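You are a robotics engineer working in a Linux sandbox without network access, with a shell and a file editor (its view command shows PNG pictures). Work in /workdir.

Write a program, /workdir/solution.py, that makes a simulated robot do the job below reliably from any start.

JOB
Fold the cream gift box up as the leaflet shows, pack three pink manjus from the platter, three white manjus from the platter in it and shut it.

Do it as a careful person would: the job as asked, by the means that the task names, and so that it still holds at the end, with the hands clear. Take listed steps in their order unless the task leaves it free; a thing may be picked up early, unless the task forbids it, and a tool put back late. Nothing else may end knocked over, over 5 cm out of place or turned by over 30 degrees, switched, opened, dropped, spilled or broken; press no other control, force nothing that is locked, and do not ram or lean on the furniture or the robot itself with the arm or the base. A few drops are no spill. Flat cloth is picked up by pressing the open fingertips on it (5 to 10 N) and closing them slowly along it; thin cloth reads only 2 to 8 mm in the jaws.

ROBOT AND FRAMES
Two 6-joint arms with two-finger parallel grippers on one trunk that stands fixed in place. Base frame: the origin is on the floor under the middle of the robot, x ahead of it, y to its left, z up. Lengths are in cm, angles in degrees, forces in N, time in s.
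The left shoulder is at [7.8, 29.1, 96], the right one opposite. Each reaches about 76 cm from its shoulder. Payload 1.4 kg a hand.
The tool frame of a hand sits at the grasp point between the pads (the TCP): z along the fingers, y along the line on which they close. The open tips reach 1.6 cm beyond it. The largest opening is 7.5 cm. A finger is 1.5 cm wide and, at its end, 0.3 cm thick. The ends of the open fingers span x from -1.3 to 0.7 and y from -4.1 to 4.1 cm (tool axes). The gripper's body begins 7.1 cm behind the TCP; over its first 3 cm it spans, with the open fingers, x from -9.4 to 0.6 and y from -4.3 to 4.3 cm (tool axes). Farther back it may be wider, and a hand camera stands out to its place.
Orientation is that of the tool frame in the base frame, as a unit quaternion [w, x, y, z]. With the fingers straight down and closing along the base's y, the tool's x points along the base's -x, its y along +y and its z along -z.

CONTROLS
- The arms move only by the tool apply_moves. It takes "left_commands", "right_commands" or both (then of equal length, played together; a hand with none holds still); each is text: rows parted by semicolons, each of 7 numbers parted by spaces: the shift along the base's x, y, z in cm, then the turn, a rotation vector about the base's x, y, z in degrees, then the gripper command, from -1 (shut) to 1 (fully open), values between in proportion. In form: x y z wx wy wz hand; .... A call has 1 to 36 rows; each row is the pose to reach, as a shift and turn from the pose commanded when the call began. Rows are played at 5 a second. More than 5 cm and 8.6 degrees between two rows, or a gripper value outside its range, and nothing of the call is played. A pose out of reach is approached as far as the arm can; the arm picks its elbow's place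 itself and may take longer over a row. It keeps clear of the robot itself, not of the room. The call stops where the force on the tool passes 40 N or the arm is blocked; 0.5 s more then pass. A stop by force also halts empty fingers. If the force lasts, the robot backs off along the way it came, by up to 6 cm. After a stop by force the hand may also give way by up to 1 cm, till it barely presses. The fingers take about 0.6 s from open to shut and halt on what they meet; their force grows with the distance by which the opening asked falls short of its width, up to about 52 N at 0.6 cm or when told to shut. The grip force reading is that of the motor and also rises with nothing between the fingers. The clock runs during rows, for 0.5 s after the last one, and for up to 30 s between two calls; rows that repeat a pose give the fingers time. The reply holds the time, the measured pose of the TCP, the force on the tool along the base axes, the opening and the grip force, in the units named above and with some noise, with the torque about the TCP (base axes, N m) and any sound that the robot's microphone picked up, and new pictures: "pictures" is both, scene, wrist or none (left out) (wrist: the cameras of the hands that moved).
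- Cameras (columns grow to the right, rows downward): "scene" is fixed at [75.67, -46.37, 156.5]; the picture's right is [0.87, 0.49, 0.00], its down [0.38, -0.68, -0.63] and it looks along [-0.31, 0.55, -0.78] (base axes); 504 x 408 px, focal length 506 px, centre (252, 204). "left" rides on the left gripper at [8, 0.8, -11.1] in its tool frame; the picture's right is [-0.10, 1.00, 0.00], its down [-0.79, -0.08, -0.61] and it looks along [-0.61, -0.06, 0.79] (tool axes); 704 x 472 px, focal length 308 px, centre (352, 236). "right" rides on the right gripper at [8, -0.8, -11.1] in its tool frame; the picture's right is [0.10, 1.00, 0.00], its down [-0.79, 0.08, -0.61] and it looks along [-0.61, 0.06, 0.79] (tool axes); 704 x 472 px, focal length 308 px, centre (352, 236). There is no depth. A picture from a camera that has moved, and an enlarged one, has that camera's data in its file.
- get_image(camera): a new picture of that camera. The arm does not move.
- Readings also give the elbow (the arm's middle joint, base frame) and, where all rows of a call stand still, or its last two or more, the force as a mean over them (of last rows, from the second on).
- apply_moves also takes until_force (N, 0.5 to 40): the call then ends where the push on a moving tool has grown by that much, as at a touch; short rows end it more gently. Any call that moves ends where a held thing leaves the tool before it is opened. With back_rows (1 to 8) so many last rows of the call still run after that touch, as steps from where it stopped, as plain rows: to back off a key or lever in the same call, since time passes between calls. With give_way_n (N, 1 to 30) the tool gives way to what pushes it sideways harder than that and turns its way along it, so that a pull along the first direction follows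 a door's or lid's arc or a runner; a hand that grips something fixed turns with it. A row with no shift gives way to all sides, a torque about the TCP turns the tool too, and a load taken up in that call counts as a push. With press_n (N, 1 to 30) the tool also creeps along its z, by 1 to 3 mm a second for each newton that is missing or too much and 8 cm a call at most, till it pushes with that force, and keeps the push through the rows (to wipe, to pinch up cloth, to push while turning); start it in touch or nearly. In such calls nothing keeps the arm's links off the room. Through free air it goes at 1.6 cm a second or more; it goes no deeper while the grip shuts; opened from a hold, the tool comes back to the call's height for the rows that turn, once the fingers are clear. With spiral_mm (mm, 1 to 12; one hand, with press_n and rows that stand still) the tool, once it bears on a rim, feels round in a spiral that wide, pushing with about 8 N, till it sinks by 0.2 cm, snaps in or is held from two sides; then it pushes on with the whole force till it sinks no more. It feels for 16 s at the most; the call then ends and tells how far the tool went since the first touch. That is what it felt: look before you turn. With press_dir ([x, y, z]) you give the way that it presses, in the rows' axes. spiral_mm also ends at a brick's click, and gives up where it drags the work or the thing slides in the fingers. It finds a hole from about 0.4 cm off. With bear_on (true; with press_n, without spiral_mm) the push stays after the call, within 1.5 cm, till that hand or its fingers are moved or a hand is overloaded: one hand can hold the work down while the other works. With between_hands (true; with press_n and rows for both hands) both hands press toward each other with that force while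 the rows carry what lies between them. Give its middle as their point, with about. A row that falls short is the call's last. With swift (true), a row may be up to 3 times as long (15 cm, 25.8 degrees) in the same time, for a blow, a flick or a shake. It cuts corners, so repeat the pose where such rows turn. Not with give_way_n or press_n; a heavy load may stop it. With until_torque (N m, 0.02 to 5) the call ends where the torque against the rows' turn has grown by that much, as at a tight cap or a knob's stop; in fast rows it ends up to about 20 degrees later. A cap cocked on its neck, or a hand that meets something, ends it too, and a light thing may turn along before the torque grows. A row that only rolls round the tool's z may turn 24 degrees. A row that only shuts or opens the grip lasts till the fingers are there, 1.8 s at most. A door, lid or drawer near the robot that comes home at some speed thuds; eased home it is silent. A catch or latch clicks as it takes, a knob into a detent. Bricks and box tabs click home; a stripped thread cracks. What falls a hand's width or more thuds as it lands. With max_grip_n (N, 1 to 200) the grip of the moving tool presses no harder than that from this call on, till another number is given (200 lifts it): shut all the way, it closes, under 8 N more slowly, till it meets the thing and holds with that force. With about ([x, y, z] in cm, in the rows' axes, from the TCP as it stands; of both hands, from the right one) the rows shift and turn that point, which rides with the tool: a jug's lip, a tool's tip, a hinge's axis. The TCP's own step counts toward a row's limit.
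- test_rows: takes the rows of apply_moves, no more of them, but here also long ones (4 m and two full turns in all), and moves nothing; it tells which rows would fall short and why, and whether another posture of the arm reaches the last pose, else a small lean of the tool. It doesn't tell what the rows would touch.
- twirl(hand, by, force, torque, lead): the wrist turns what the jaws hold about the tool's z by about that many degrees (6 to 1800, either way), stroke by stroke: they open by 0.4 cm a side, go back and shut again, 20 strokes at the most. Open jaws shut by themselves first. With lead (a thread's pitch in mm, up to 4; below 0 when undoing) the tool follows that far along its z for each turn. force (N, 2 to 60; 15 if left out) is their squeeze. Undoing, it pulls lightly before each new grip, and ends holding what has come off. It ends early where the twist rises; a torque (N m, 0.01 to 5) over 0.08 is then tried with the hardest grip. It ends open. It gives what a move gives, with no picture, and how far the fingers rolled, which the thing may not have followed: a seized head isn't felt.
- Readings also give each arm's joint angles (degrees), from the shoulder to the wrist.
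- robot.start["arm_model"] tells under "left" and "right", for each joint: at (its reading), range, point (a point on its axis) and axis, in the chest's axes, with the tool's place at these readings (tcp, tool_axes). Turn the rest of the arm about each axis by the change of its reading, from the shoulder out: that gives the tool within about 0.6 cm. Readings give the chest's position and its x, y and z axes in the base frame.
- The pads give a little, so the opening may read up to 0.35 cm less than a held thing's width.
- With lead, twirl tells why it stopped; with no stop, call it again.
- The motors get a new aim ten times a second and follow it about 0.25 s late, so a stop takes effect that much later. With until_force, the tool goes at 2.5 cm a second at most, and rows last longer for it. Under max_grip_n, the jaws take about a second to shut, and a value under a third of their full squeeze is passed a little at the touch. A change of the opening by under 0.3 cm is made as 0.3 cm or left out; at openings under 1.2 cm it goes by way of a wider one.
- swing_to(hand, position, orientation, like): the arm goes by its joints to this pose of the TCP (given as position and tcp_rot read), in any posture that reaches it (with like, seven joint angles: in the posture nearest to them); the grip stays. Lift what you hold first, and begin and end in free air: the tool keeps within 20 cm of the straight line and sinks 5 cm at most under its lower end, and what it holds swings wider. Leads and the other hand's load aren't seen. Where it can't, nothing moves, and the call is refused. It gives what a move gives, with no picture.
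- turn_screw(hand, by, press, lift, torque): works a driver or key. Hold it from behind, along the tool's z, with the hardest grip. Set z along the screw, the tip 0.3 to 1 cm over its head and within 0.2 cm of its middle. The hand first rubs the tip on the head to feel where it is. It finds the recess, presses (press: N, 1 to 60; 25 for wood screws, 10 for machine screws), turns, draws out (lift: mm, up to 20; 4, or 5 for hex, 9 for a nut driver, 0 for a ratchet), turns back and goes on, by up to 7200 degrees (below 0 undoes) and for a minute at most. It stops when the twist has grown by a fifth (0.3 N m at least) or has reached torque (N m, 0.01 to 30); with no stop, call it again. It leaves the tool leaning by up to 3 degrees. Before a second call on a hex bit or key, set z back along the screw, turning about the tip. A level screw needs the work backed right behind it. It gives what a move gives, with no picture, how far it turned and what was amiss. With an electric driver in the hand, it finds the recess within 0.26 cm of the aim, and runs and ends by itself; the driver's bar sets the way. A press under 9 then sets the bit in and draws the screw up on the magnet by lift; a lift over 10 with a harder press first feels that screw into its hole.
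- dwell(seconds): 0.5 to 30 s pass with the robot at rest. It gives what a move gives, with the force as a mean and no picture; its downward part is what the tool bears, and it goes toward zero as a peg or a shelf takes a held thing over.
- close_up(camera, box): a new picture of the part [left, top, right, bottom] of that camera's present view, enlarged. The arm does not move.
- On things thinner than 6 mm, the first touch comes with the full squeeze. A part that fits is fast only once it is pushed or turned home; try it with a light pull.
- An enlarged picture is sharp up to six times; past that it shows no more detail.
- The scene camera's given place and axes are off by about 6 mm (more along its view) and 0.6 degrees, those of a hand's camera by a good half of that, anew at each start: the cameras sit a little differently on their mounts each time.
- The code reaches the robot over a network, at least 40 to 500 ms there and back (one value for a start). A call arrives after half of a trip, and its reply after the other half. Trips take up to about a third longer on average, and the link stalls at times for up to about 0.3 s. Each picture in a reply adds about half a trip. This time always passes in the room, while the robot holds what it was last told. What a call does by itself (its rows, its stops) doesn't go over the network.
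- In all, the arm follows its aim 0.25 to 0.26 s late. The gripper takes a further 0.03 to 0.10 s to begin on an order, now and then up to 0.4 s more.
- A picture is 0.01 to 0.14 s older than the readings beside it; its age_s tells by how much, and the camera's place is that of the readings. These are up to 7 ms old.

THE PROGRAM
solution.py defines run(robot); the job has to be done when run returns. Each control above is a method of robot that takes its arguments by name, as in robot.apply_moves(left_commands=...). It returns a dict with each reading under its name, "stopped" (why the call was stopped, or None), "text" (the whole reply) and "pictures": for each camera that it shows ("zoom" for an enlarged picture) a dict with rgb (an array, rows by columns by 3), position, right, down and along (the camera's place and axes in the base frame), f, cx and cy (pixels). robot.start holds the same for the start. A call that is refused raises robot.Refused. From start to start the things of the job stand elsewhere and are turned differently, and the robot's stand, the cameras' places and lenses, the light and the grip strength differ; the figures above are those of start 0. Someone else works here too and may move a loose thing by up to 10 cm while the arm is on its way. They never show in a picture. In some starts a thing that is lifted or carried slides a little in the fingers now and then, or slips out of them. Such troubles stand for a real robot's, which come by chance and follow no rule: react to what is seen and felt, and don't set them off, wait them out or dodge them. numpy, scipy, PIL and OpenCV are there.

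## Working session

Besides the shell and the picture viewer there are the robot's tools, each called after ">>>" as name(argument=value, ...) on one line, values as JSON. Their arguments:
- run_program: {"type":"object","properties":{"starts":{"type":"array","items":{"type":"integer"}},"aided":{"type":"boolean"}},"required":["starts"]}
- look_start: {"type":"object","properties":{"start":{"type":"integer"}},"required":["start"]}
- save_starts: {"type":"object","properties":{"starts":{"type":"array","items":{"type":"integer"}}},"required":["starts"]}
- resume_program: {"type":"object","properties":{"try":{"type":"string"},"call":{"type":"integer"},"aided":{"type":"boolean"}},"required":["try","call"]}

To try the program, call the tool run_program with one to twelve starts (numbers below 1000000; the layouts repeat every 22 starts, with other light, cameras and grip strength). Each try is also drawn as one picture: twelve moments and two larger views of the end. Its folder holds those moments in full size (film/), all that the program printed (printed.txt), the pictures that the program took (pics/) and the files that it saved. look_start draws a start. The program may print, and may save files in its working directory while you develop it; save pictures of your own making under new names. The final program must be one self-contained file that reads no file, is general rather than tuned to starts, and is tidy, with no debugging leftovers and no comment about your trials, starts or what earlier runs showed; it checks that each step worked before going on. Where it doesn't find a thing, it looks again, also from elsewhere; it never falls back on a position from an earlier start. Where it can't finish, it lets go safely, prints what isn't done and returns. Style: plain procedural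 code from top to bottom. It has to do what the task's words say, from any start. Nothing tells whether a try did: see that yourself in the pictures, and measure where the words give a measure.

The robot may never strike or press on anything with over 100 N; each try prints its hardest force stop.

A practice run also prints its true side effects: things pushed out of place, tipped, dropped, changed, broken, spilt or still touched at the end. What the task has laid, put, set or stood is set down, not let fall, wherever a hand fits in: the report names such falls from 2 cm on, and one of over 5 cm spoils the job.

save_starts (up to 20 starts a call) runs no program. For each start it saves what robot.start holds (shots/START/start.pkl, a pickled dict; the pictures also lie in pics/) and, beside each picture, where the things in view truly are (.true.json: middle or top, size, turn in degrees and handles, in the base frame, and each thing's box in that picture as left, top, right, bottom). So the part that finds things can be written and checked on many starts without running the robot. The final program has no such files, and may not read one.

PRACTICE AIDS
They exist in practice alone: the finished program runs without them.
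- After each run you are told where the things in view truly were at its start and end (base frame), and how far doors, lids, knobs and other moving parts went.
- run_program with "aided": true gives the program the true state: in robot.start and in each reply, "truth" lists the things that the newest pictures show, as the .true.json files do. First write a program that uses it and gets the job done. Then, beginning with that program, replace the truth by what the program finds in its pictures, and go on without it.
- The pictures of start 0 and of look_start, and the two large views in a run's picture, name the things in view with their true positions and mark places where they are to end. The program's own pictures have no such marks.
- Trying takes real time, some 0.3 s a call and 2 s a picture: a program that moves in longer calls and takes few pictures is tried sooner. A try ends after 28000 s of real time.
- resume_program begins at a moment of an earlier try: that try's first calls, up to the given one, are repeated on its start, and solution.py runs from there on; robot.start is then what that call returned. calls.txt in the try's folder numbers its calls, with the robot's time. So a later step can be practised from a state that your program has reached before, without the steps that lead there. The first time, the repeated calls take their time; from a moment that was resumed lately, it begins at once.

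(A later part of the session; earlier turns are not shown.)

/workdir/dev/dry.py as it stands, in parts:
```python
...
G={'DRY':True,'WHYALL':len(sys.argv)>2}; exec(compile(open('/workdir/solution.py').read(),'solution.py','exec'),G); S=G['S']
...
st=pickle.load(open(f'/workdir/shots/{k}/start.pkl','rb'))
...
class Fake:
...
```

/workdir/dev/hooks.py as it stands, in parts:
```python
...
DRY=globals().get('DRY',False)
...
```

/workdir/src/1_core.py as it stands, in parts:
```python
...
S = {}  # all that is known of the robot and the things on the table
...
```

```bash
    move(speed=1.5, spin=5, **{h: [dict(down[0], gap=0.0), lower[0]]})
    move(speed=1.0, hold=1, **{h: lower[1:3]})
    settle(h)
    move(speed=0.5, hold=1, **{h: way(aim(h)[0] - 1.4 * UP)}); show('set', [h])  #S
    held = S['reply'][h + '_finger_gap'] > 3.4
    move(speed=1.0, **{h: [way(gap=5.7), way(), way(), way(aim(h)[0] + 1.5 * UP), over[1], over[0]]})
    if not held:
        raise Trouble('the manju has slipped out')
    manju['at'] = place
    park(h)


def pack(colour):
    def left():
        return sorted((m for m in S['manjus'] if m['colour'] == colour and not packed(m)),
                      key=lambda m: m['at'] @ S['table'][:, 1])

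    def step():
        transfer(left()[S['attempt'] // 2 % len(left())])

    for count in (2, 1, 0):
        persist('pack a %s manju' % colour, lambda: len(left()) <= count, step, ('manjus',), tries=6)


# ---------------------------------------------------------------- shutting

def tucking(x, R):
    """Waypoints of a fingertip that bends the flap in and goes down with it behind the front wall."""
    flap, path = angle('lf'), []
    for lid, bend in ((64, flap - 30), (64, flap), (64, (flap + 112) / 2), (64, 112), (70, 112), (75, 108)):
        p, P = on_panel('lf', x, 30.0, bw=90, l=lid, lf=bend)
        p = p - 0.25 * P[:, 2]
        path.append(way(p, R, 0.0, 0.07 * max(0, bend - flap) * unit(W(x, 7.65, 5.3) - p)))
    return path + [way(W(x, -10.5, 7.5), R, 0.0, np.zeros(3))]


def tuckers(h):
    """Ways for a hand to pin the front wall while the lid comes over, and then to tuck the flap."""
    options = []
    for x, pitch, slant, flip in product((0, 1.5, 3), (0.85, 1.1), (-0.3, 0, 0.3), (-1, 1)):
        R = leaning((slant, pitch, -1), (flip, 0, 0))
        seat = finger(R, UP, W(x, -6.7, 5.3), 1.8, -9 * UP)
        path = [way(seat['p'] + V(0, y, z), R, 1.8, np.zeros(3)) for y, z in ((-2.5, 2.5), (-0.1, 0.8))] + [seat]
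        path.append(dict(path[1], p=path[1]['p'] + V(0, -1, 0.4)))
        path += [way(W(x, y, z), R, 0.0, np.zeros(3)) for y, z in ((-10.3, 6.3), (-10.8, 10))]
        options.append((abs(x) / 5 + abs(slant) * 2 + 1.1 - pitch, h, path + tucking(x, R), ('fw', 'wt', 'iw', 'rfe', 'lfe')))
    return options


def astride(x, pitch, flip, lid, force):
    """A waypoint with one open finger behind the back wall and the other on the lid."""
    slope = np.radians(90 - lid)
    R = leaning((pitch, -np.tan(slope + np.arcsin(1.5 * np.cos(slope) / 7.6)), -1), (flip, 0, 0))
    return finger(R, V(0, 1, 0), W(x, 7.85, 4.0), 7.4, force * V(0, -np.sin(slope), -np.cos(slope)), bw=90, l=lid)


def lid_swings():
    """Ways for the left hand to swing the lid over and to end astride its crease."""
    back, lid = angle('bw'), min(angle('l'), 47)
    states = [dict(bw=a, l=b) for a, b in np.linspace((back, lid), (90, lid + 8), 2 + int(max(0, 90 - back)) // 10)]
    states += [dict(bw=90, l=a) for a in np.linspace(lid + 8, 56, 2 + int(48 - lid) // 10)[1:]]
    depths = [0.5, 2.5, 3, 9.8] if lid < 20 else [7, 7, 7, 9.8]
    options = []
    for x, pitch, lean, flip in product((0, 1.5, 3), (0, 0.2, 0.4, 0.6, 0.8), (0.15, 0.3, 0.5), (-1, 1)):
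        path = []
        for state in states:
            total = state['bw'] + state['l']
            edge, P = on_panel('l', x, 27.25, **state)
            fingers = pitch * np.interp(total, [60, 150], [1, 0.6]), -np.interp(total, [30, 80, 146], [lean, 0.55, 0.7]), -1
            R = leaning(fingers, (flip, 0, 0))
            p = touching(R, edge, P[:, 2], P[:, 1], np.interp(total, [20, 70, 115, 146], depths))
            path.append(finger(R, V(0, -1, 0), p, np.interp(total, [100, 146], [0, 7.4]), 1.3 * P[:, 2], **state))
        shutting = [astride(x, 0.6 * pitch, flip, l, force) for l, force in ((64, 1.5), (70, 2), (77, 5), (90, 10))]
        behind = dict(shutting[0], p=shutting[0]['p'] + V(0, 1.6, -0.6), push=-1.5 * UP)
        before = dict(path[0], p=path[0]['p'] + V(0, 2.5, 0), push=np.zeros(3))
        path = [dict(before, p=before['p'] + 3 * UP), before] + path + [behind] + shutting
        options.append((abs(x) / 10 + pitch + 2 * (0.5 - lean), 'left', path, ('l', 'lf', 'bw')))
    return options


def shut_lid():
    def offset(a, b):
        return abs((a['path'][-1]['p'] - b['path'][-1]['p']) @ V(1, 0, 0))

    def backing(w, tuck):
        return dict(w, push=w['push'] - 0.6 * tuck['push'] * [1, 1, 0])

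    a, b = choose_pair(lid_swings(), tuckers, 'shut the lid', offset)
    h, path, k, pin = a['hand'], a['path'], b['hand'], b['path']
    travel(k, pin[0]['p'], pin[0]['R'], pin[0]['gap'], confirm_box)
    move(speed=0.7, hold=1, **{k: pin[1:3]}); show('seat', [k])  #S
    travel(h, path[0]['p'], path[0]['R'], path[0]['gap'])
    move(speed=1.0, **{h: path[1:3]})
    for w in path[3:-3]:
        move(speed=0.7, hold=1, **{h: w})
        if miss(h) @ unit(w['push']) > 1.3:
            raise Trouble('the lid sticks')
    show('lid', [h])  #D
    move(speed=0.7, **{k: pin[3:6]})
    S['box'] = W(0, -miss(h) @ V(0, 1, 0), 0), S['box'][1]
    tuck = tucking((pin[2]['p'] - W(0, 0, 0)) @ V(1, 0, 0), pin[2]['R'])
    move(speed=0.5, **{k: tuck[:2]})
    move(speed=0.4, hold=1, **{k: tuck[2:4], h: [backing(path[-4], w) for w in tuck[2:4]]}); show('tuck')  #S
    move(speed=0.3, hold=1, **{k: tuck[4:6], h: [backing(w, t) for w, t in zip(path[-3:], tuck[4:6])]}); show('in')  #S
    move(speed=0.4, hold=1, **{k: way(push=np.zeros(3)), h: path[-2]})
    move(speed=0.7, **{k: tuck[6]})
    S['angle'].update(bw=90, l=80, lf=95)
    park(k)
    look('l', 'lf')
    inside = (on_panel('lf', 0, 31.35)[0] - W(0, -7.2, 0)) @ V(0, 1, 0) > 0
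    if inside:
        move(speed=0.5, hold=1, **{h: path[-1]})
        move(hold=2, **{h: way(push=-14 * UP)}); show('press', [h])  #S
        call('dwell', seconds=8)
        S['angle'].update(l=90, lf=88)
        move(speed=0.5, **{h: [way(push=np.zeros(3)), way(aim(h)[0] + V(0, 0.5, 4))]})
    else:
        move(speed=0.7, **{h: [dict(w, push=np.zeros(3)) for w in path[-3:-10:-1]] + [way(path[-9]['p'] + V(0, 9, 2))]})
        S['angle'].update(bw=50, l=40, lf=70)
    park(h)
    call('dwell', seconds=5)


def is_shut():
    return angle('bw') > 82 and angle('l') > 83 and angle('lf') > 78 and min(angle('rlw'), angle('llw')) > 80


# ---------------------------------------------------------------- the job

def run(robot):
    steps = [('find the things and calibrate the arms', survey),
             ('fold the tray', fold_tray),
             ('fold the back wall, the wings and the flap', fold_lid),
             ('pack the pink manjus', lambda: pack('pink')),
             ('pack the white manjus', lambda: pack('white')),
             ('shut the box', lambda: persist('shut the lid', is_shut, shut_lid, ('bw', 'l', 'lf'), tries=4))]
    begin(robot)
    steps = resumed(robot, steps)  #D
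    for i, (_, step) in enumerate(steps):
        try:
            step()
        except Trouble as trouble:
            withdraw()
            print('Stopped: %s. Not done: %s.' % (trouble, '; '.join(what for what, _ in steps[i:])))
            return
    print('The box is folded, packed and shut.')
E
python3 - <<'E'
s=open('2_box.py').read()
s=s.replace("touch its face; and where they do.","touch its face.").replace("""    p = edge + sunk * outward - (0.15 + first @ normal) * normal
    return p, p + first""","""    return edge + sunk * outward - (0.15 + first @ normal) * normal""")
open('2_box.py','w').write(s)
E
cat > ../dev/hooks.py <<'E'

# ======== dev helpers
import pickle, os, glob, time
from collections import Counter
np.set_printoptions(precision=2, suppress=True, linewidth=200)
D={'n':0,'T':{},'M':[],'shown':{}}
DRY=globals().get('DRY',False)
_call=call
def note(r):
    t=r.get('truth')
    if t:
        for x in t:
            if 'manju' in x['name']: continue
            k=x['name'].replace('cream gift box','').strip() or 'box'
            if 'now' in x: k=''.join(w[0] for w in k.split())
            D['T'][k]=dict(x,n=D['n'])
        D['M']=[x for x in t if 'manju' in x['name']]
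def call(name,**k):
    r=_call(name,**k); D['n']+=1; note(r)
    if name not in ('close_up','get_image'):
        for l in r['text'].split('\n'):
            if l and not l.startswith(('clock','left_','right_','chest','left joints allow','right joints allow','stops so far')): print('   #',D['n'],l[:200])
    return r
def dump(tag,extra=None):
    if not DRY: pickle.dump(({a:b for a,b in S.items() if a not in('robot','reply')},D,{a:b for a,b in S['reply'].items() if a not in('pictures','truth')},extra),open('%s_%d.pkl'%(tag,D['n']),'wb'))
def resumed(robot,steps):
    if not RESUME: note(robot.start); return steps
    run,n,first=RESUME
    a,b,r,_=pickle.load(open(glob.glob('/workdir/runs/%s/'%run)[0]+'state_%d.pkl'%n,'rb')); S.update(a); D.update(b)
    if DRY: S['reply']=r
    return first if isinstance(first,list) else steps[first:]
def tbox():
    b=D['T']['box']; return np.array([b['centre'][0],b['centre'][1],72.0]),turn([0,0,b['yaw']])
def angles():
    return ' '.join(f"{k}={v['now']:.0f}" for k,v in D['T'].items() if 'now' in v and v['n']==D['n'] and abs(v['now']-D['shown'].get(k,0))>0.9 and not D['shown'].update({k:v['now']}))
def show(tag='',hands=HANDS):
    if DRY: return
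    r=S['reply']; o,B=S['box']; s=f"[{D['n']}] {tag}"
    for h in hands:
        p,R=pose(h); a,Ra=aim(h)
        s+=f" {h[0].upper()} {(B.T@(p-o)).round(1)} e{(B.T@(p-a)).round(1)} F{(B.T@r[h+'_contact_force']).round(0)} g{r[h+'_finger_gap']:.1f}"
    b=D['T'].get('box')
    print(re.sub(' +',' ',s).replace('[ ','['),angles(),(f"box{(B.T@(np.array(b['centre'])-o)).round(1)[:2]}{b['yaw']-rotvec(B)[2]:.0f}" if b and b['n']==D['n'] else ''))
def debug(what,*os):
    o,B=S['box']
    print(re.sub(' +',' ',' > '+what+' '+' '.join(f"{a['hand'][0]} c{a['cost']:.1f} {a['why'][1]}{a['why'][0]:.1f} p{(B.T@(a['path'][0]['p']-o)).round(0)} z{(B.T@a['path'][0]['R'][:,2]).round(1)[:2]}" for a in os)).replace('[ ','['))
_ranked=ranked
def ranked(options, enough=1.5, keep=200):
    out=_ranked(options, enough, keep)
    if not out and DRY and globals().get('WHYALL'):
        c=Counter(); best={}
        for cost,h,path,touch in options[:600]:
            WHY[0]=(0,'reach'); r,_=rate(h,path,touch); k=h[0]+':'+WHY[0][1]; c[k]+=1; best[k]=max(best.get(k,-99),r)
        print('   why',len(out),'of',len(options),*[f'{k} n{n} {best[k]:.1f};' for k,n in c.most_common(6)])
    return out
E
cat > ../dev/aided.py <<'E'

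# ======== truth in place of vision
def shot(w=None):
    c=S['scene']; pts=reach_of(S['box'])@S['table'].T
    u=project(c,*given(c),pts); lo,hi=u.min(0)-12,u.max(0)+12; m=(lo+hi)/2; half=max((hi-lo)/2/[504,408])*np.array([504,408])
    m=np.clip(m,half,[504,408]-half)
    return call('close_up',camera='scene',box=[int(v) for v in (*(m-half),*(m+half))])['pictures']['zoom']
def true_manjus():
    for x in D['M']:
        c=x['name'].split()[0]; p=np.array(x['centre'])
        if D.get('init',0)<6: S['manjus'].append(dict(colour=c,at=p)); D['init']=D.get('init',0)+1
    seen=list(D['M'])
    for m in sorted(S['manjus'],key=lambda m:min([np.linalg.norm(m['at']-x['centre']) for x in D['M'] if m['colour'] in x['name']]+[99])):
        c=[x for x in seen if m['colour'] in x['name']]
        if c:
            x=min(c,key=lambda x:np.linalg.norm(m['at']-x['centre'])); seen.remove(x); m['at']=np.array(x['centre'])
def look(*hinges):
    if DRY: return
    prior=dict(box=S['box'],angle=dict(S['angle']),manjus=[dict(m) for m in S['manjus']])
    pic=shot(); n=D['n']; full=None
    if 'manjus' in hinges or any(D['T'].get(k,{}).get('n',-1)<n for k in hinges+('box',)): full=call('get_image',camera='scene')['pictures']['scene']
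    S['box']=tbox(); true_manjus()
    for k,v in D['T'].items():
        if 'now' in v and v['n']>=n: S['angle'][k]=v['now']
    o=S['box'][0]@S['table']
    print(f" = [{D['n']}] u{o[0]:.1f} v{o[1]:.1f} {D['T']['box']['yaw']:.0f}",*[f"{k}{v:.0f}{'' if D['T'].get(k,{}).get('n',-1)>=n else '?'}" for k,v in S['angle'].items() if abs(v)>0.5 and (k in hinges or abs(v-prior['angle'].get(k,0))>2)],
          *([((m['at']-S['box'][0])@S['box'][1]).round(1) for m in S['manjus'] if packed(m)][-1:] if 'manjus' in hinges else []))
    dump('state',dict(pic=pic,full=full,prior=prior,hinges=hinges,n=n))
def confirm_box():
    if DRY: return
    if np.linalg.norm(tbox()[0]-S['box'][0])>0.7:
        print('   MOVED box',tbox()[0]-S['box'][0]); raise Trouble('the box has been moved')
def confirm_manju(m):
    if DRY: return
    pic=call('get_image',camera='scene')['pictures']['scene']; dump('hover',dict(pic=pic,m=m))
    old=m['at'].copy(); true_manjus()
    if np.linalg.norm(m['at']-old)>0.6: raise Trouble('the manju has been moved')
def survey():
    S['scene']=S['robot'].start['pictures']['scene']; S['box']=o,B=tbox(); true_manjus()
    T=S['table']=turn([0,0,-45]); c=np.mean([m['at'] for m in S['manjus']],0)
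    S['things']['platter']=(np.array([c[0],c[1],72.4]),T,np.array([7,11,0.4]))
    corners=reach_of(S['box']); S['back']=corners[:,1].max(); S['front']=corners[:,1].min()-8
    S['things']['behind']=(T@[0,S['back']+1.5+20,TABLE],T,np.array([99,20,28.0]))
    if DRY:
        S['aim']={h:exact(h,*parked(h)) for h in HANDS}; return
    views=dev_calibrate(); dump('cal',views); look()
def dev_calibrate():
    o,B=S['box']; top=o+[0,0,0.3]; out={}
    move(left=way([31,aim('left')[0][1]+4,93],tool('left',[31,20,0],15)),right=way(*parked('right')))
    for h in HANDS:
        V=[];M=[]
        for pitch,side,roll,dx,dy in ((10,0,0,0,0),(30,20,45,-4,0),(45,0,0,3,3),(30,-20,-45,0,-3),(20,10,-10,5,0)):
            o,B=tbox(); top=o+[0,0,0.3]
            tg=o+B@[dx,dy-(4 if h=='right' else 0),0]; R=tool(h,tg,pitch,side,roll); p=tg+[0,0,10]
            d=R@unit([-0.35,0,0.93]); cam=R@[8,0,-12.7]; p=tg+d*(10+cam[2])/d[2]-cam
            while solve(h,p+3*radial(h,p)-R@TIP,R,S['arm'][h]['at'].copy(),rounds=80)[1]>0.1: p=p-radial(h,p)
            move(hold=1,**{h:way(p,R)}); pic=call('get_image',camera=h)['pictures'][h]
            if np.linalg.norm(tbox()[0]-o)>0.5: print('   MOVED box',tbox()[0]-o,D['n'])
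            o,B=tbox(); top=o+[0,0,0.3]
            Rc,tc=given(pic); T,O=chain(h,np.array(S['reply'][h+'_joint angles'])[JOINTS])[:2]; M.append(np.r_[rotvec(O.T@Rc),O.T@(tc-T)])
            Rc,tc,e,ok=fit(pic,B.T@Rc,B.T@(tc-top),ranges=(40,30,20,20,12,8,5,3,3))
            out.setdefault(h,[]).append((joints(h),np.array(S['reply'][h+'_joint angles']),pic,(o,B)))
            if (np.abs(e)<1).mean()>0.7: V.append((joints(h),pic,B@Rc,top+B@tc))
        m=np.mean(M,0); S['mount'][h]=(turn(m[:3]),m[3:]); f,tp=calibrate(h,V)
        print(h,len(V),f[31:].reshape(-1,6).std(0).round(1))
        move(**{h:way(*parked(h))})
    return out
E
cat > ../dev/dry.py <<'E'
"""dry run: python3 dry.py start [why]  (solution.py with a perfect kinematic robot)"""
import sys,os,pickle,json,numpy as np,time
os.makedirs('/tmp/dry',exist_ok=True); os.chdir('/tmp/dry')
G={'DRY':True,'WHYALL':len(sys.argv)>2}; exec(compile(open('/workdir/solution.py').read(),'solution.py','exec'),G); S=G['S']
k=int(sys.argv[1]) if len(sys.argv)>1 else 0
st=pickle.load(open(f'/workdir/shots/{k}/start.pkl','rb'))
st['truth']=json.load(open(f'/workdir/shots/{k}/pics/000_scene.true.json'))['things']
class Fake:
    start=st; Refused=RuntimeError
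    def __getattr__(s,n): return lambda **k: dict({a:b for a,b in st.items() if a!='truth'},text='',stopped=None)
_play=G['play']
def play(rows,hold=0,**o):
    _play(rows,hold,**o); r=S['reply']=dict(S['reply'])
    for h in G['HANDS']:
        r[h+'_joint angles']=list(np.insert(S['aim'][h],2,0)); r[h+'_finger_gap']=S['grip'][h] or (4.4 if len(S['angle'])>13 else 0.9)
G['play']=play; G['joints']=lambda h:S['aim'][h]
_d=G['call']
def call(n,**k):
    r=S['reply']; out=_d(n,**k); S['reply']=r; return out
G['call']=call
t=time.time(); G['run'](Fake()); print('dry done',k,G['D']['n'],'calls',round(time.time()-t),'s')
E
cat > ../mk.sh <<'E'
#!/bin/bash
# ./mk.sh aided|seeing|final ["RESUME tuple"] [extra files]
cd /workdir; mode=$1; resume=${2:-None}; shift; shift
case $mode in
aided) ( cat src/[12356]*.py; echo 'SL=[SLOT,mirror(SLOT)]'; sed -e '/^from model/d' -e 's/project(/project0(/g' -e 's/SLOTS/SL/' dev/edge.py; cat dev/vis0.py dev/hooks.py dev/aided.py "$@"; echo "RESUME=$resume" ) > solution.py;;
seeing) ( cat src/[1-6]*.py dev/hooks.py dev/watch.py "$@"; echo "RESUME=$resume" ) > solution.py;;
final) cat src/[1-6]*.py | sed -e '/  #D$/d' -e 's/; show(.*  #S$//' > solution.py;;
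esac
python3 -m py_compile solution.py
E
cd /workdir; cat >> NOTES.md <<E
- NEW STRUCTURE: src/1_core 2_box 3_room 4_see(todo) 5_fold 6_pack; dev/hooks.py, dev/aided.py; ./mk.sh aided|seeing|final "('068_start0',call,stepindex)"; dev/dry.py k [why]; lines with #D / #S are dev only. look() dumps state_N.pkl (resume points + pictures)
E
./mk.sh aided; cd dev; OMP_NUM_THREADS=1 timeout 550 python3 dry.py 0 why
```

```text
 > fold the left side l c0.0 robot5.0 p[-13. 0. 3.] z[0.1 -0. ] r c0.6 base6.8 p[6. 0. 0.] z[-0. 0.4]
 > move the box l c0.0 lbe1.5 p[-10. 3. 7.] z[0. 0.]
 > fold the right side r c0.5 manjus5.4 p[13. -6. 3.] z[-0.1 -0. ] l c0.8 ls1.0 p[-3. -5. 0.] z[0.7 0.1]
   travel score left -0.6
   travel score left -0.6
 > move the box l c0.0 lbe1.5 p[-10. 3. 7.] z[0. 0.]
 > fold the left front ear l c5.1 robot-0.1 p[-13. -11. 6.] z[0.4 -0.3] r c0.2 rs3.0 p[6. 0. 0.] z[-0. 0.3]
   travel score left -0.7
 > fold the right front ear r c4.6 rfe5.4 p[14. -11. 6.] z[0.2 0.3] l c0.0 rs2.5 p[-0. 4. 0.] z[0. 0.]
 > fold the left back ear l c2.5 ls5.4 p[-13. 11. 6.] z[0.1 -0.2] r c0.2 rs3.0 p[6. 0. 0.] z[-0. 0.3]
 > fold the right back ear l c5.5 rs5.2 p[14. 11. 6.] z[0.1 0.3] r c0.8 lfe1.9 p[0. -10. 0.] z[-0. 0.3]
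 > lift the front r c1.0 rs1.6 p[8. -16. 3.] z[-0.1 -0. ] l c0.5 lbe1.5 p[-4. -3. 0.] z[0.1 -0.2]
 > raise the front r c0.3 robot3.0 p[-0. -16. 5.] z[-0. 0.2] l c1.3 lbe1.1 p[0. 2. 0.] z[0.2 -0.5]
 > roll the front r c0.2 base1.9 p[2. -16. 9.] z[-0. 0.2] l c0.4 lbe1.6 p[-3. 2. 0.] z[0.1 -0.2]
   travel score left -1.7
 > move the box l c0.0 base2.9 p[10. 3. 7.] z[0. 0.]
 > fold the tuck flap l c0.0 behind3.9 p[-3. 29. 3.] z[-0. -0.1] r c1.1 rbe0.0 p[-3. 18. 0.] z[-0.2 0.7]
 > fold the right wing l c0.0 lf3.3 p[12. 19. 3.] z[-0.1 -0. ] r c1.1 lbe1.5 p[-4. 18. 0.] z[-0. 0.7]
 > fold the left wing l c0.0 lf3.3 p[-12. 19. 3.] z[0.1 0. ] r c0.7 rlw2.8 p[2. 18. 0.] z[-0.1 0.6]
 > move the box l c0.0 base2.9 p[10. 3. 7.] z[0. 0.]
 > crease the back wall l c0.0 robot1.4 p[-10. -2. 7.] z[0. 0.4]
 > pack r c0.1 manjus1.7 p[24. -2. 7.] z[0.1 0.2] r c0.1 iw1.8 p[0. -3. 7.] z[-0. 0.2]
Trying to pack a pink manju: the manju is not in the jaws
 > pack r c0.4 manjus2.1 p[24. -2. 7.] z[0.1 0.1] r c0.4 iw1.7 p[-0. -3. 7.] z[0. 0.2]
Trying to pack a pink manju: the manju is not in the jaws
 > pack r c0.5 manjus1.9 p[24. 6. 7.] z[0.1 0.4] r c0.5 iw0.7 p[0. -3. 7.] z[0.1 0.4]
Trying to pack a pink manju: the manju is not in the jaws
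 > pack r c0.6 manjus2.0 p[24. 6. 7.] z[0.3 0.3] r c0.6 iw0.7 p[0. -3. 7.] z[0.1 0.4]
Trying to pack a pink manju: the manju is not in the jaws
 > pack l c1.1 manjus1.4 p[24. 14. 7.] z[0.5 0.5] l c1.3 l1.4 p[0. -3. 7.] z[0.1 -0.6]
Trying to pack a pink manju: the manju is not in the jaws
 > pack l c1.3 manjus1.4 p[24. 14. 7.] z[0.5 0.5] l c1.0 rs0.8 p[6. -3. 7.] z[0.4 -0.6]
Trying to pack a pink manju: the manju is not in the jaws
Stopped: could not pack a pink manju. Not done: pack the pink manjus; pack the white manjus; shut the box.
dry done 0 240 calls 49 s
```

```bash
cd /workdir/dev; sed -i "s/4.4 if len(S\['angle'\])>13 else 0.9/4.4 if S['angle'].get('bw',0)>10 else 0.9/" dry.py; mkdir -p /tmp/d; (for k in 0 1 2 3 4 5 6 7 8 9 10 11 12 13 14 15 16 17 18 19 20 21; do echo $k; done | OMP_NUM_THREADS=1 timeout 570 xargs -P2 -I{} sh -c 'python3 dry.py {} why > /tmp/d/{}.txt 2>&1'); tail -n 22 /tmp/d/0.txt; grep -h 'Stopped\|dry done\|Error' /tmp/d/*.txt | cut -c1-110
```

```text
 > fold the right back ear l c5.5 rs5.2 p[14. 11. 6.] z[0.1 0.3] r c0.8 lfe1.9 p[0. -10. 0.] z[-0. 0.3]
 > lift the front r c1.0 rs1.6 p[8. -16. 3.] z[-0.1 -0. ] l c0.5 lbe1.5 p[-4. -3. 0.] z[0.1 -0.2]
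 > raise the front r c0.3 robot3.0 p[-0. -16. 5.] z[-0. 0.2] l c1.3 lbe1.1 p[0. 2. 0.] z[0.2 -0.5]
 > roll the front r c0.2 base1.9 p[2. -16. 9.] z[-0. 0.2] l c0.4 lbe1.6 p[-3. 2. 0.] z[0.1 -0.2]
   travel score left -1.7
 > move the box l c0.0 base2.9 p[10. 3. 7.] z[0. 0.]
 > fold the tuck flap l c0.0 behind3.9 p[-3. 29. 3.] z[-0. -0.1] r c1.1 rbe0.0 p[-3. 18. 0.] z[-0.2 0.7]
 > fold the right wing l c0.0 lf3.3 p[12. 19. 3.] z[-0.1 -0. ] r c1.1 lbe1.5 p[-4. 18. 0.] z[-0. 0.7]
 > fold the left wing l c0.0 lf3.3 p[-12. 19. 3.] z[0.1 0. ] r c0.7 rlw2.8 p[2. 18. 0.] z[-0.1 0.6]
 > move the box l c0.0 base2.9 p[10. 3. 7.] z[0. 0.]
 > crease the back wall l c0.0 robot1.4 p[-10. -2. 7.] z[0. 0.4]
 > pack r c0.1 manjus1.7 p[24. -2. 7.] z[0.1 0.2] r c0.1 iw1.8 p[0. -3. 7.] z[-0. 0.2]
 > pack l c0.4 rs1.0 p[24. 6. 7.] z[0.5 0.1] l c0.8 rs0.4 p[6. -3. 7.] z[0.3 -0.5]
 > pack r c0.5 manjus2.0 p[24. 14. 7.] z[0.2 0.6] r c0.5 fw2.2 p[-0. 4. 7.] z[-0.1 0.6]
 > pack r c0.4 manjus3.7 p[32. -2. 7.] z[0.3 0.5] r c0.6 rs0.4 p[6. 3. 7.] z[0.3 0.5]
   why 0 of 130 l:reach n130 -99.0;
 > pack r c0.4 manjus3.9 p[32. 6. 7.] z[0.2 0.5] r c0.5 ls0.3 p[-6. 3. 7.] z[-0.3 0.5]
   why 0 of 130 l:reach n130 -99.0;
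 > pack r c0.6 platter1.4 p[32. 14. 7.] z[0.3 0.7] r c0.4 iw0.0 p[-6. -3. 7.] z[-0.1 0.5]
 > shut the lid l c1.2 behind1.9 p[1. 28. 10.] z[0.4 -0.1] r c1.1 robot1.6 p[2. -10. 7.] z[-0.2 0.6]
The box is folded, packed and shut.
dry done 0 276 calls 50 s
dry done 0 276 calls 50 s
dry done 1 276 calls 52 s
dry done 10 276 calls 57 s
dry done 11 276 calls 58 s
dry done 12 276 calls 57 s
dry done 13 276 calls 58 s
Stopped: could not shut the lid. Not done: shut the box.
dry done 14 254 calls 61 s
dry done 15 276 calls 59 s
dry done 16 276 calls 55 s
dry done 17 276 calls 56 s
Stopped: could not fold the right side. Not done: fold the tray; fold the back wall, the wings and the flap; p
dry done 18 31 calls 19 s
dry done 19 276 calls 59 s
dry done 2 276 calls 52 s
Stopped: could not pack a white manju. Not done: pack the white manjus; shut the box.
dry done 3 249 calls 51 s
dry done 4 276 calls 49 s
dry done 5 276 calls 49 s
dry done 6 276 calls 55 s
Stopped: could not shut the lid. Not done: shut the box.
dry done 7 254 calls 56 s
dry done 8 276 calls 59 s
dry done 9 276 calls 61 s
```

```bash
cd /workdir; tail -n 12 /tmp/d/18.txt | cut -c1-220; grep why /tmp/d/14.txt | tail -n 2; tail -n 3 /tmp/d/20.txt /tmp/d/21.txt | cut -c1-150
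```

```text
 > fold the left side l c0.0 ls7.0 p[-13. -0. 3.] z[0.1 0. ] r c0.9 iw3.5 p[6. -0. 0.] z[-0.1 0.7]
 > move the box l c0.0 lbe1.5 p[-10. 3. 7.] z[0. 0.]
Trying to fold the right side: no room to fold the right side
Trying to fold the right side: no room to fold the right side
Trying to fold the right side: no room to fold the right side
Trying to fold the right side: no room to fold the right side
Trying to fold the right side: no room to fold the right side
Stopped: could not fold the right side. Not done: fold the tray; fold the back wall, the wings and the flap; pack the pink manjus; pack the white manjus; shut the box.
dry done 18 31 calls 19 s
   why 0 of 90 l:reach n74 -99.0; l:behind n16 -0.3;
   why 0 of 90 l:reach n74 -99.0; l:behind n16 -0.3;
==> /tmp/d/20.txt <==

==> /tmp/d/21.txt <==
```

>>> run_program(starts=[0,1,2], aided=true)

```text
start 0: the program crashed; ended at 0 s after 0 calls; force stops 0; side effects: none; picture: runs/068_start0/film.png
truly, at the start (base frame, cm): cream gift box middle [40.8, 15.8, 72.1], turned -46.0 degrees; pink manju middle [63.1, 0.9, 74.2], turned -45.0 degrees; cream gift box inside top [40.9, 16.0, 72.3], turned -46.0 degrees; pink manju middle [57.6, -4.6, 74.2], turned -45.0 degrees; pink manju middle [52.1, -10.1, 74.2], turned -45.0 degrees; white manju middle [57.8, -15.8, 74.2], turned -45.0 degrees; white manju middle [63.3, -10.2, 74.2], turned -45.0 degrees; white manju middle [68.8, -4.7, 74.2], turned -45.0 degrees; cream gift box left front ear middle [24.6, 17.9, 72.1], turned to -0.0 degrees (shut 90.0, open 0.0); cream gift box front wall middle [33.4, 8.8, 72.1], turned to -0.0 degrees (shut 90.0, open 0.0); cream gift box wall top middle [31.3, 6.8, 72.1], turned to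 -0.0 degrees (shut 90.0, open 0.0); cream gift box left side middle [32.0, 25.0, 72.1], turned to 0.0 degrees (shut 90.0, open 0.0); cream gift box inner wall middle [29.3, 4.8, 72.1], turned to -0.0 degrees (shut 90.0, open 0.0); cream gift box right front ear middle [42.2, -0.4, 72.1], turned to -0.0 degrees (shut 90.0, open 0.0); cream gift box left back ear middle [39.3, 32.1, 72.1], turned to 0.0 degrees (shut 90.0, open 0.0); cream gift box back wall middle [48.2, 22.9, 72.1], turned to -0.0 degrees (shut 90.0, open 0.0)
truly, at the end (base frame, cm): cream gift box middle [40.8, 15.8, 72.1], turned -46.0 degrees; pink manju middle [63.1, 0.9, 74.2], turned -45.0 degrees; cream gift box inside top [40.9, 16.0, 72.3], turned -46.0 degrees; pink manju middle [57.6, -4.6, 74.2], turned -45.0 degrees; pink manju middle [52.1, -10.1, 74.2], turned -45.0 degrees; white manju middle [57.8, -15.8, 74.2], turned -45.0 degrees; white manju middle [63.3, -10.2, 74.2], turned -45.0 degrees; white manju middle [68.8, -4.7, 74.2], turned -45.0 degrees; cream gift box left front ear middle [24.6, 17.9, 72.1], turned to -0.0 degrees (shut 90.0, open 0.0); cream gift box front wall middle [33.4, 8.8, 72.1], turned to -0.0 degrees (shut 90.0, open 0.0); cream gift box wall top middle [31.3, 6.8, 72.1], turned to -0.0 degrees (shut 90.0, open 0.0); cream gift box left side middle [32.0, 25.0, 72.1], turned to 0.0 degrees (shut 90.0, open 0.0); cream gift box inner wall middle [29.3, 4.8, 72.1], turned to -0.0 degrees (shut 90.0, open 0.0); cream gift box right front ear middle [42.2, -0.4, 72.1], turned to -0.0 degrees (shut 90.0, open 0.0); cream gift box left back ear middle [39.3, 32.1, 72.1], turned to 0.0 degrees (shut 90.0, open 0.0); cream gift box back wall middle [48.2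, 22.9, 72.1], turned to -0.0 degrees (shut 90.0, open 0.0)
truly, parts that move: cream gift box left front ear turns from 90 (shut) to 0 (open) degrees: -0 at the start, -0 to -0 on the way, -0 at the end; cream gift box front wall turns from 90 (shut) to 0 (open) degrees: -0 at the start, -0 to -0 on the way, -0 at the end; cream gift box wall top turns from 90 (shut) to 0 (open) degrees: -0 at the start, -0 to -0 on the way, -0 at the end; cream gift box left side turns from 90 (shut) to 0 (open) degrees: 0 at the start, 0 to 0 on the way, 0 at the end; cream gift box inner wall turns from 90 (shut) to 0 (open) degrees: -0 at the start, -0 to -0 on the way, -0 at the end; cream gift box right front ear turns from 90 (shut) to 0 (open) degrees: -0 at the start, -0 to -0 on the way, -0 at the end; cream gift box left back ear turns from 90 (shut) to 0 (open) degrees: 0 at the start, 0 to 0 on the way, 0 at the end; cream gift box back wall turns from 90 (shut) to 0 (open) degrees: -0 at the start, -0 to -0 on the way, -0 at the end
Traceback (most recent call last):
  File "solution.py", line 1275, in run
    step()
    ~~~~^^
  File "solution.py", line 1465, in survey
    views=dev_calibrate(); dump('cal',views); look()
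  File "solution.py", line 1468, in dev_calibrate
    move(left=way([31,aim('left')[0][1]+4,93],tool('left',[31,20,0],15)),right=way(*parked('right')))
                                              ~~~~^^^^^^^^^^^^^^^^^^^^^
  File "solution.py", line 400, in tool
    r = radial(h, p)
  File "solution.py", line 395, in radial
    return unit((p - [6, SIDE[h] * 30, 0]) * [1, 1, 0])
                 ~~^~~~~~~~~~~~~~~~~~~~~~
TypeError: unsupported operand type(s) for -: 'list' and 'list'

start 1: the program crashed; ended at 0 s after 0 calls; force stops 0; side effects: none; picture: runs/068_start1/film.png
truly, at the start (base frame, cm): cream gift box middle [37.8, 17.5, 72.1], turned -50.0 degrees; pink manju middle [48.6, -6.6, 74.2], turned -45.0 degrees; cream gift box inside top [38.0, 17.6, 72.3], turned -50.0 degrees; pink manju middle [54.1, -1.1, 74.2], turned -45.0 degrees; pink manju middle [59.6, 4.5, 74.2], turned -45.0 degrees; white manju middle [54.2, -12.2, 74.2], turned -45.0 degrees; white manju middle [65.3, -1.2, 74.2], turned -45.0 degrees; white manju middle [59.8, -6.7, 74.2], turned -45.0 degrees; cream gift box front wall middle [30.0, 10.9, 72.1], turned to -0.0 degrees (shut 90.0, open 0.0); cream gift box wall top middle [27.8, 9.1, 72.1], turned to -0.0 degrees (shut 90.0, open 0.0); cream gift box left front ear middle [21.8, 20.6, 72.1], turned to -0.0 degrees (shut 90.0, open 0.0); cream gift box inner wall middle [25.6, 7.2, 72.1], turned to -0.0 degrees (shut 90.0, open 0.0); cream gift box left side middle [29.6, 27.2, 72.1], turned to 0.0 degrees (shut 90.0, open 0.0); cream gift box right front ear middle [38.2, 1.2, 72.1], turned to -0.0 degrees (shut 90.0, open 0.0); cream gift box back wall middle [45.7, 24.1, 72.1], turned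 to -0.0 degrees (shut 90.0, open 0.0); cream gift box right side middle [46.0, 7.8, 72.1], turned to 0.0 degrees (shut 90.0, open 0.0)
truly, at the end (base frame, cm): cream gift box middle [37.8, 17.5, 72.1], turned -50.0 degrees; pink manju middle [48.6, -6.6, 74.2], turned -45.0 degrees; cream gift box inside top [38.0, 17.6, 72.3], turned -50.0 degrees; pink manju middle [54.1, -1.1, 74.2], turned -45.0 degrees; pink manju middle [59.6, 4.5, 74.2], turned -45.0 degrees; white manju middle [54.2, -12.2, 74.2], turned -45.0 degrees; white manju middle [65.3, -1.2, 74.2], turned -45.0 degrees; white manju middle [59.8, -6.7, 74.2], turned -45.0 degrees; cream gift box front wall middle [30.0, 10.9, 72.1], turned to -0.0 degrees (shut 90.0, open 0.0); cream gift box wall top middle [27.8, 9.1, 72.1], turned to -0.0 degrees (shut 90.0, open 0.0); cream gift box left front ear middle [21.8, 20.6, 72.1], turned to -0.0 degrees (shut 90.0, open 0.0); cream gift box inner wall middle [25.6, 7.2, 72.1], turned to -0.0 degrees (shut 90.0, open 0.0); cream gift box left side middle [29.6, 27.2, 72.1], turned to 0.0 degrees (shut 90.0, open 0.0); cream gift box right front ear middle [38.2, 1.2, 72.1], turned to -0.0 degrees (shut 90.0, open 0.0); cream gift box back wall middle [45.7, 24.1, 72.1], turned to -0.0 degrees (shut 90.0, open 0.0); cream gift box right side middle [46.0, 7.8, 72.1], turned to 0.0 degrees (shut 90.0, open 0.0)
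truly, parts that move: cream gift box front wall turns from 90 (shut) to 0 (open) degrees: -0 at the start, -0 to -0 on the way, -0 at the end; cream gift box wall top turns from 90 (shut) to 0 (open) degrees: -0 at the start, -0 to -0 on the way, -0 at the end; cream gift box left front ear turns from 90 (shut) to 0 (open) degrees: -0 at the start, -0 to -0 on the way, -0 at the end; cream gift box inner wall turns from 90 (shut) to 0 (open) degrees: -0 at the start, -0 to -0 on the way, -0 at the end; cream gift box left side turns from 90 (shut) to 0 (open) degrees: 0 at the start, 0 to 0 on the way, 0 at the end; cream gift box right front ear turns from 90 (shut) to 0 (open) degrees: -0 at the start, -0 to -0 on the way, -0 at the end; cream gift box back wall turns from 90 (shut) to 0 (open) degrees: -0 at the start, -0 to -0 on the way, -0 at the end; cream gift box right side turns from 90 (shut) to 0 (open) degrees: 0 at the start, 0 to 0 on the way, 0 at the end
Traceback (most recent call last):
  File "solution.py", line 1275, in run
    step()
    ~~~~^^
  File "solution.py", line 1465, in survey
    views=dev_calibrate(); dump('cal',views); look()
  File "solution.py", line 1468, in dev_calibrate
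    move(left=way([31,aim('left')[0][1]+4,93],tool('left',[31,20,0],15)),right=way(*parked('right')))
                                              ~~~~^^^^^^^^^^^^^^^^^^^^^
  File "solution.py", line 400, in tool
    r = radial(h, p)
  File "solution.py", line 395, in radial
    return unit((p - [6, SIDE[h] * 30, 0]) * [1, 1, 0])
                 ~~^~~~~~~~~~~~~~~~~~~~~~
TypeError: unsupported operand type(s) for -: 'list' and 'list'

start 2: the program crashed; ended at 0 s after 0 calls; force stops 0; side effects: none; picture: runs/068_start2/film.png
truly, at the start (base frame, cm): cream gift box middle [43.3, 12.2, 72.1], turned -40.0 degrees; pink manju middle [55.7, -13.6, 74.2], turned -45.0 degrees; cream gift box inside top [43.4, 12.4, 72.3], turned -40.0 degrees; pink manju middle [61.2, -8.1, 74.2], turned -45.0 degrees; pink manju middle [66.7, -2.6, 74.2], turned -45.0 degrees; white manju middle [72.3, -8.3, 74.2], turned -45.0 degrees; white manju middle [61.3, -19.3, 74.2], turned -45.0 degrees; white manju middle [66.8, -13.8, 74.2], turned -45.0 degrees; cream gift box left front ear middle [27.0, 12.5, 72.1], turned to -0.0 degrees (shut 90.0, open 0.0); cream gift box wall top middle [34.9, 2.2, 72.1], turned to -0.0 degrees (shut 90.0, open 0.0); cream gift box inner wall middle [33.1, 0.0, 72.1], turned to -0.0 degrees (shut 90.0, open 0.0); cream gift box front wall middle [36.8, 4.4, 72.1], turned to -0.0 degrees (shut 90.0, open 0.0); cream gift box left side middle [33.6, 20.4, 72.1], turned to 0.0 degrees (shut 90.0, open 0.0); cream gift box right front ear middle [46.5, -3.8, 72.1], turned to -0.0 degrees (shut 90.0, open 0.0); cream gift box left back ear middle [40.1, 28.2, 72.1], turned to 0.0 degrees (shut 90.0, open 0.0); cream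 gift box back wall middle [49.9, 20.1, 72.1], turned to -0.0 degrees (shut 90.0, open 0.0)
truly, at the end (base frame, cm): cream gift box middle [43.3, 12.2, 72.1], turned -40.0 degrees; pink manju middle [55.7, -13.6, 74.2], turned -45.0 degrees; cream gift box inside top [43.4, 12.4, 72.3], turned -40.0 degrees; pink manju middle [61.2, -8.1, 74.2], turned -45.0 degrees; pink manju middle [66.7, -2.6, 74.2], turned -45.0 degrees; white manju middle [72.3, -8.3, 74.2], turned -45.0 degrees; white manju middle [61.3, -19.3, 74.2], turned -45.0 degrees; white manju middle [66.8, -13.8, 74.2], turned -45.0 degrees; cream gift box left front ear middle [27.0, 12.5, 72.1], turned to -0.0 degrees (shut 90.0, open 0.0); cream gift box wall top middle [34.9, 2.2, 72.1], turned to -0.0 degrees (shut 90.0, open 0.0); cream gift box inner wall middle [33.1, 0.0, 72.1], turned to -0.0 degrees (shut 90.0, open 0.0); cream gift box front wall middle [36.8, 4.4, 72.1], turned to -0.0 degrees (shut 90.0, open 0.0); cream gift box left side middle [33.6, 20.4, 72.1], turned to 0.0 degrees (shut 90.0, open 0.0); cream gift box right front ear middle [46.5, -3.8, 72.1], turned to -0.0 degrees (shut 90.0, open 0.0); cream gift box left back ear middle [40.1, 28.2, 72.1], turned to 0.0 degrees (shut 90.0, open 0.0); cream gift box back wall middle [49.9, 20.1, 72.1], turned to -0.0 degrees (shut 90.0, open 0.0)
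truly, parts that move: cream gift box left front ear turns from 90 (shut) to 0 (open) degrees: -0 at the start, -0 to -0 on the way, -0 at the end; cream gift box wall top turns from 90 (shut) to 0 (open) degrees: -0 at the start, -0 to -0 on the way, -0 at the end; cream gift box inner wall turns from 90 (shut) to 0 (open) degrees: -0 at the start, -0 to -0 on the way, -0 at the end; cream gift box front wall turns from 90 (shut) to 0 (open) degrees: -0 at the start, -0 to -0 on the way, -0 at the end; cream gift box left side turns from 90 (shut) to 0 (open) degrees: 0 at the start, 0 to 0 on the way, 0 at the end; cream gift box right front ear turns from 90 (shut) to 0 (open) degrees: -0 at the start, -0 to -0 on the way, -0 at the end; cream gift box left back ear turns from 90 (shut) to 0 (open) degrees: 0 at the start, 0 to 0 on the way, 0 at the end; cream gift box back wall turns from 90 (shut) to 0 (open) degrees: -0 at the start, -0 to -0 on the way, -0 at the end
Traceback (most recent call last):
  File "solution.py", line 1275, in run
    step()
    ~~~~^^
  File "solution.py", line 1465, in survey
    views=dev_calibrate(); dump('cal',views); look()
  File "solution.py", line 1468, in dev_calibrate
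    move(left=way([31,aim('left')[0][1]+4,93],tool('left',[31,20,0],15)),right=way(*parked('right')))
                                              ~~~~^^^^^^^^^^^^^^^^^^^^^
  File "solution.py", line 400, in tool
    r = radial(h, p)
  File "solution.py", line 395, in radial
    return unit((p - [6, SIDE[h] * 30, 0]) * [1, 1, 0])
                 ~~^~~~~~~~~~~~~~~~~~~~~~
TypeError: unsupported operand type(s) for -: 'list' and 'list'
```

```bash
cd /workdir; sed -i "s/tool('left',\[31,20,0\],15)/tool('left',np.array([31,20,0]),15)/" dev/aided.py
cat >> dev/hooks.py <<'E'
import builtins
def print(*a,**k):
    if DRY or str(a[0]).startswith(('Stopped','The box is')): builtins.print(*a,**k)
    if not DRY:
        with open('log.txt','a') as f: builtins.print(*a,**k,file=f)
E
./mk.sh aided; cd dev; cat > /tmp/t.py <<'E'
import sys,re
s=open('dry.py').read().split('t=time.time()')[0]; exec(s)
G['begin'](Fake()); G['note'](st); S['box']=G['tbox']()
Fake.__getattr__=lambda s,n:(lambda **k: dict(st,text='',stopped=None))
G['fit']=lambda pic,R,t,**k:(R,t,np.zeros(5),0); G['calibrate']=lambda h,V:(np.zeros(61),0)
G['dev_calibrate'](); S['scene']=st['pictures']['scene']; S['table']=G['turn']([0,0,-45]); st['pictures']['zoom']=1; G['DRY']=False; G['look']('ls'); G['confirm_box'](); G['confirm_manju'](S['manjus'][0]); G['show'](); print('ok')
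E
python3 /tmp/t.py 0 2>&1 | tail -n 5
```

```text
left 5 [0. 0. 0. 0. 0. 0.]
right 5 [0. 0. 0. 0. 0. 0.]
ok
```

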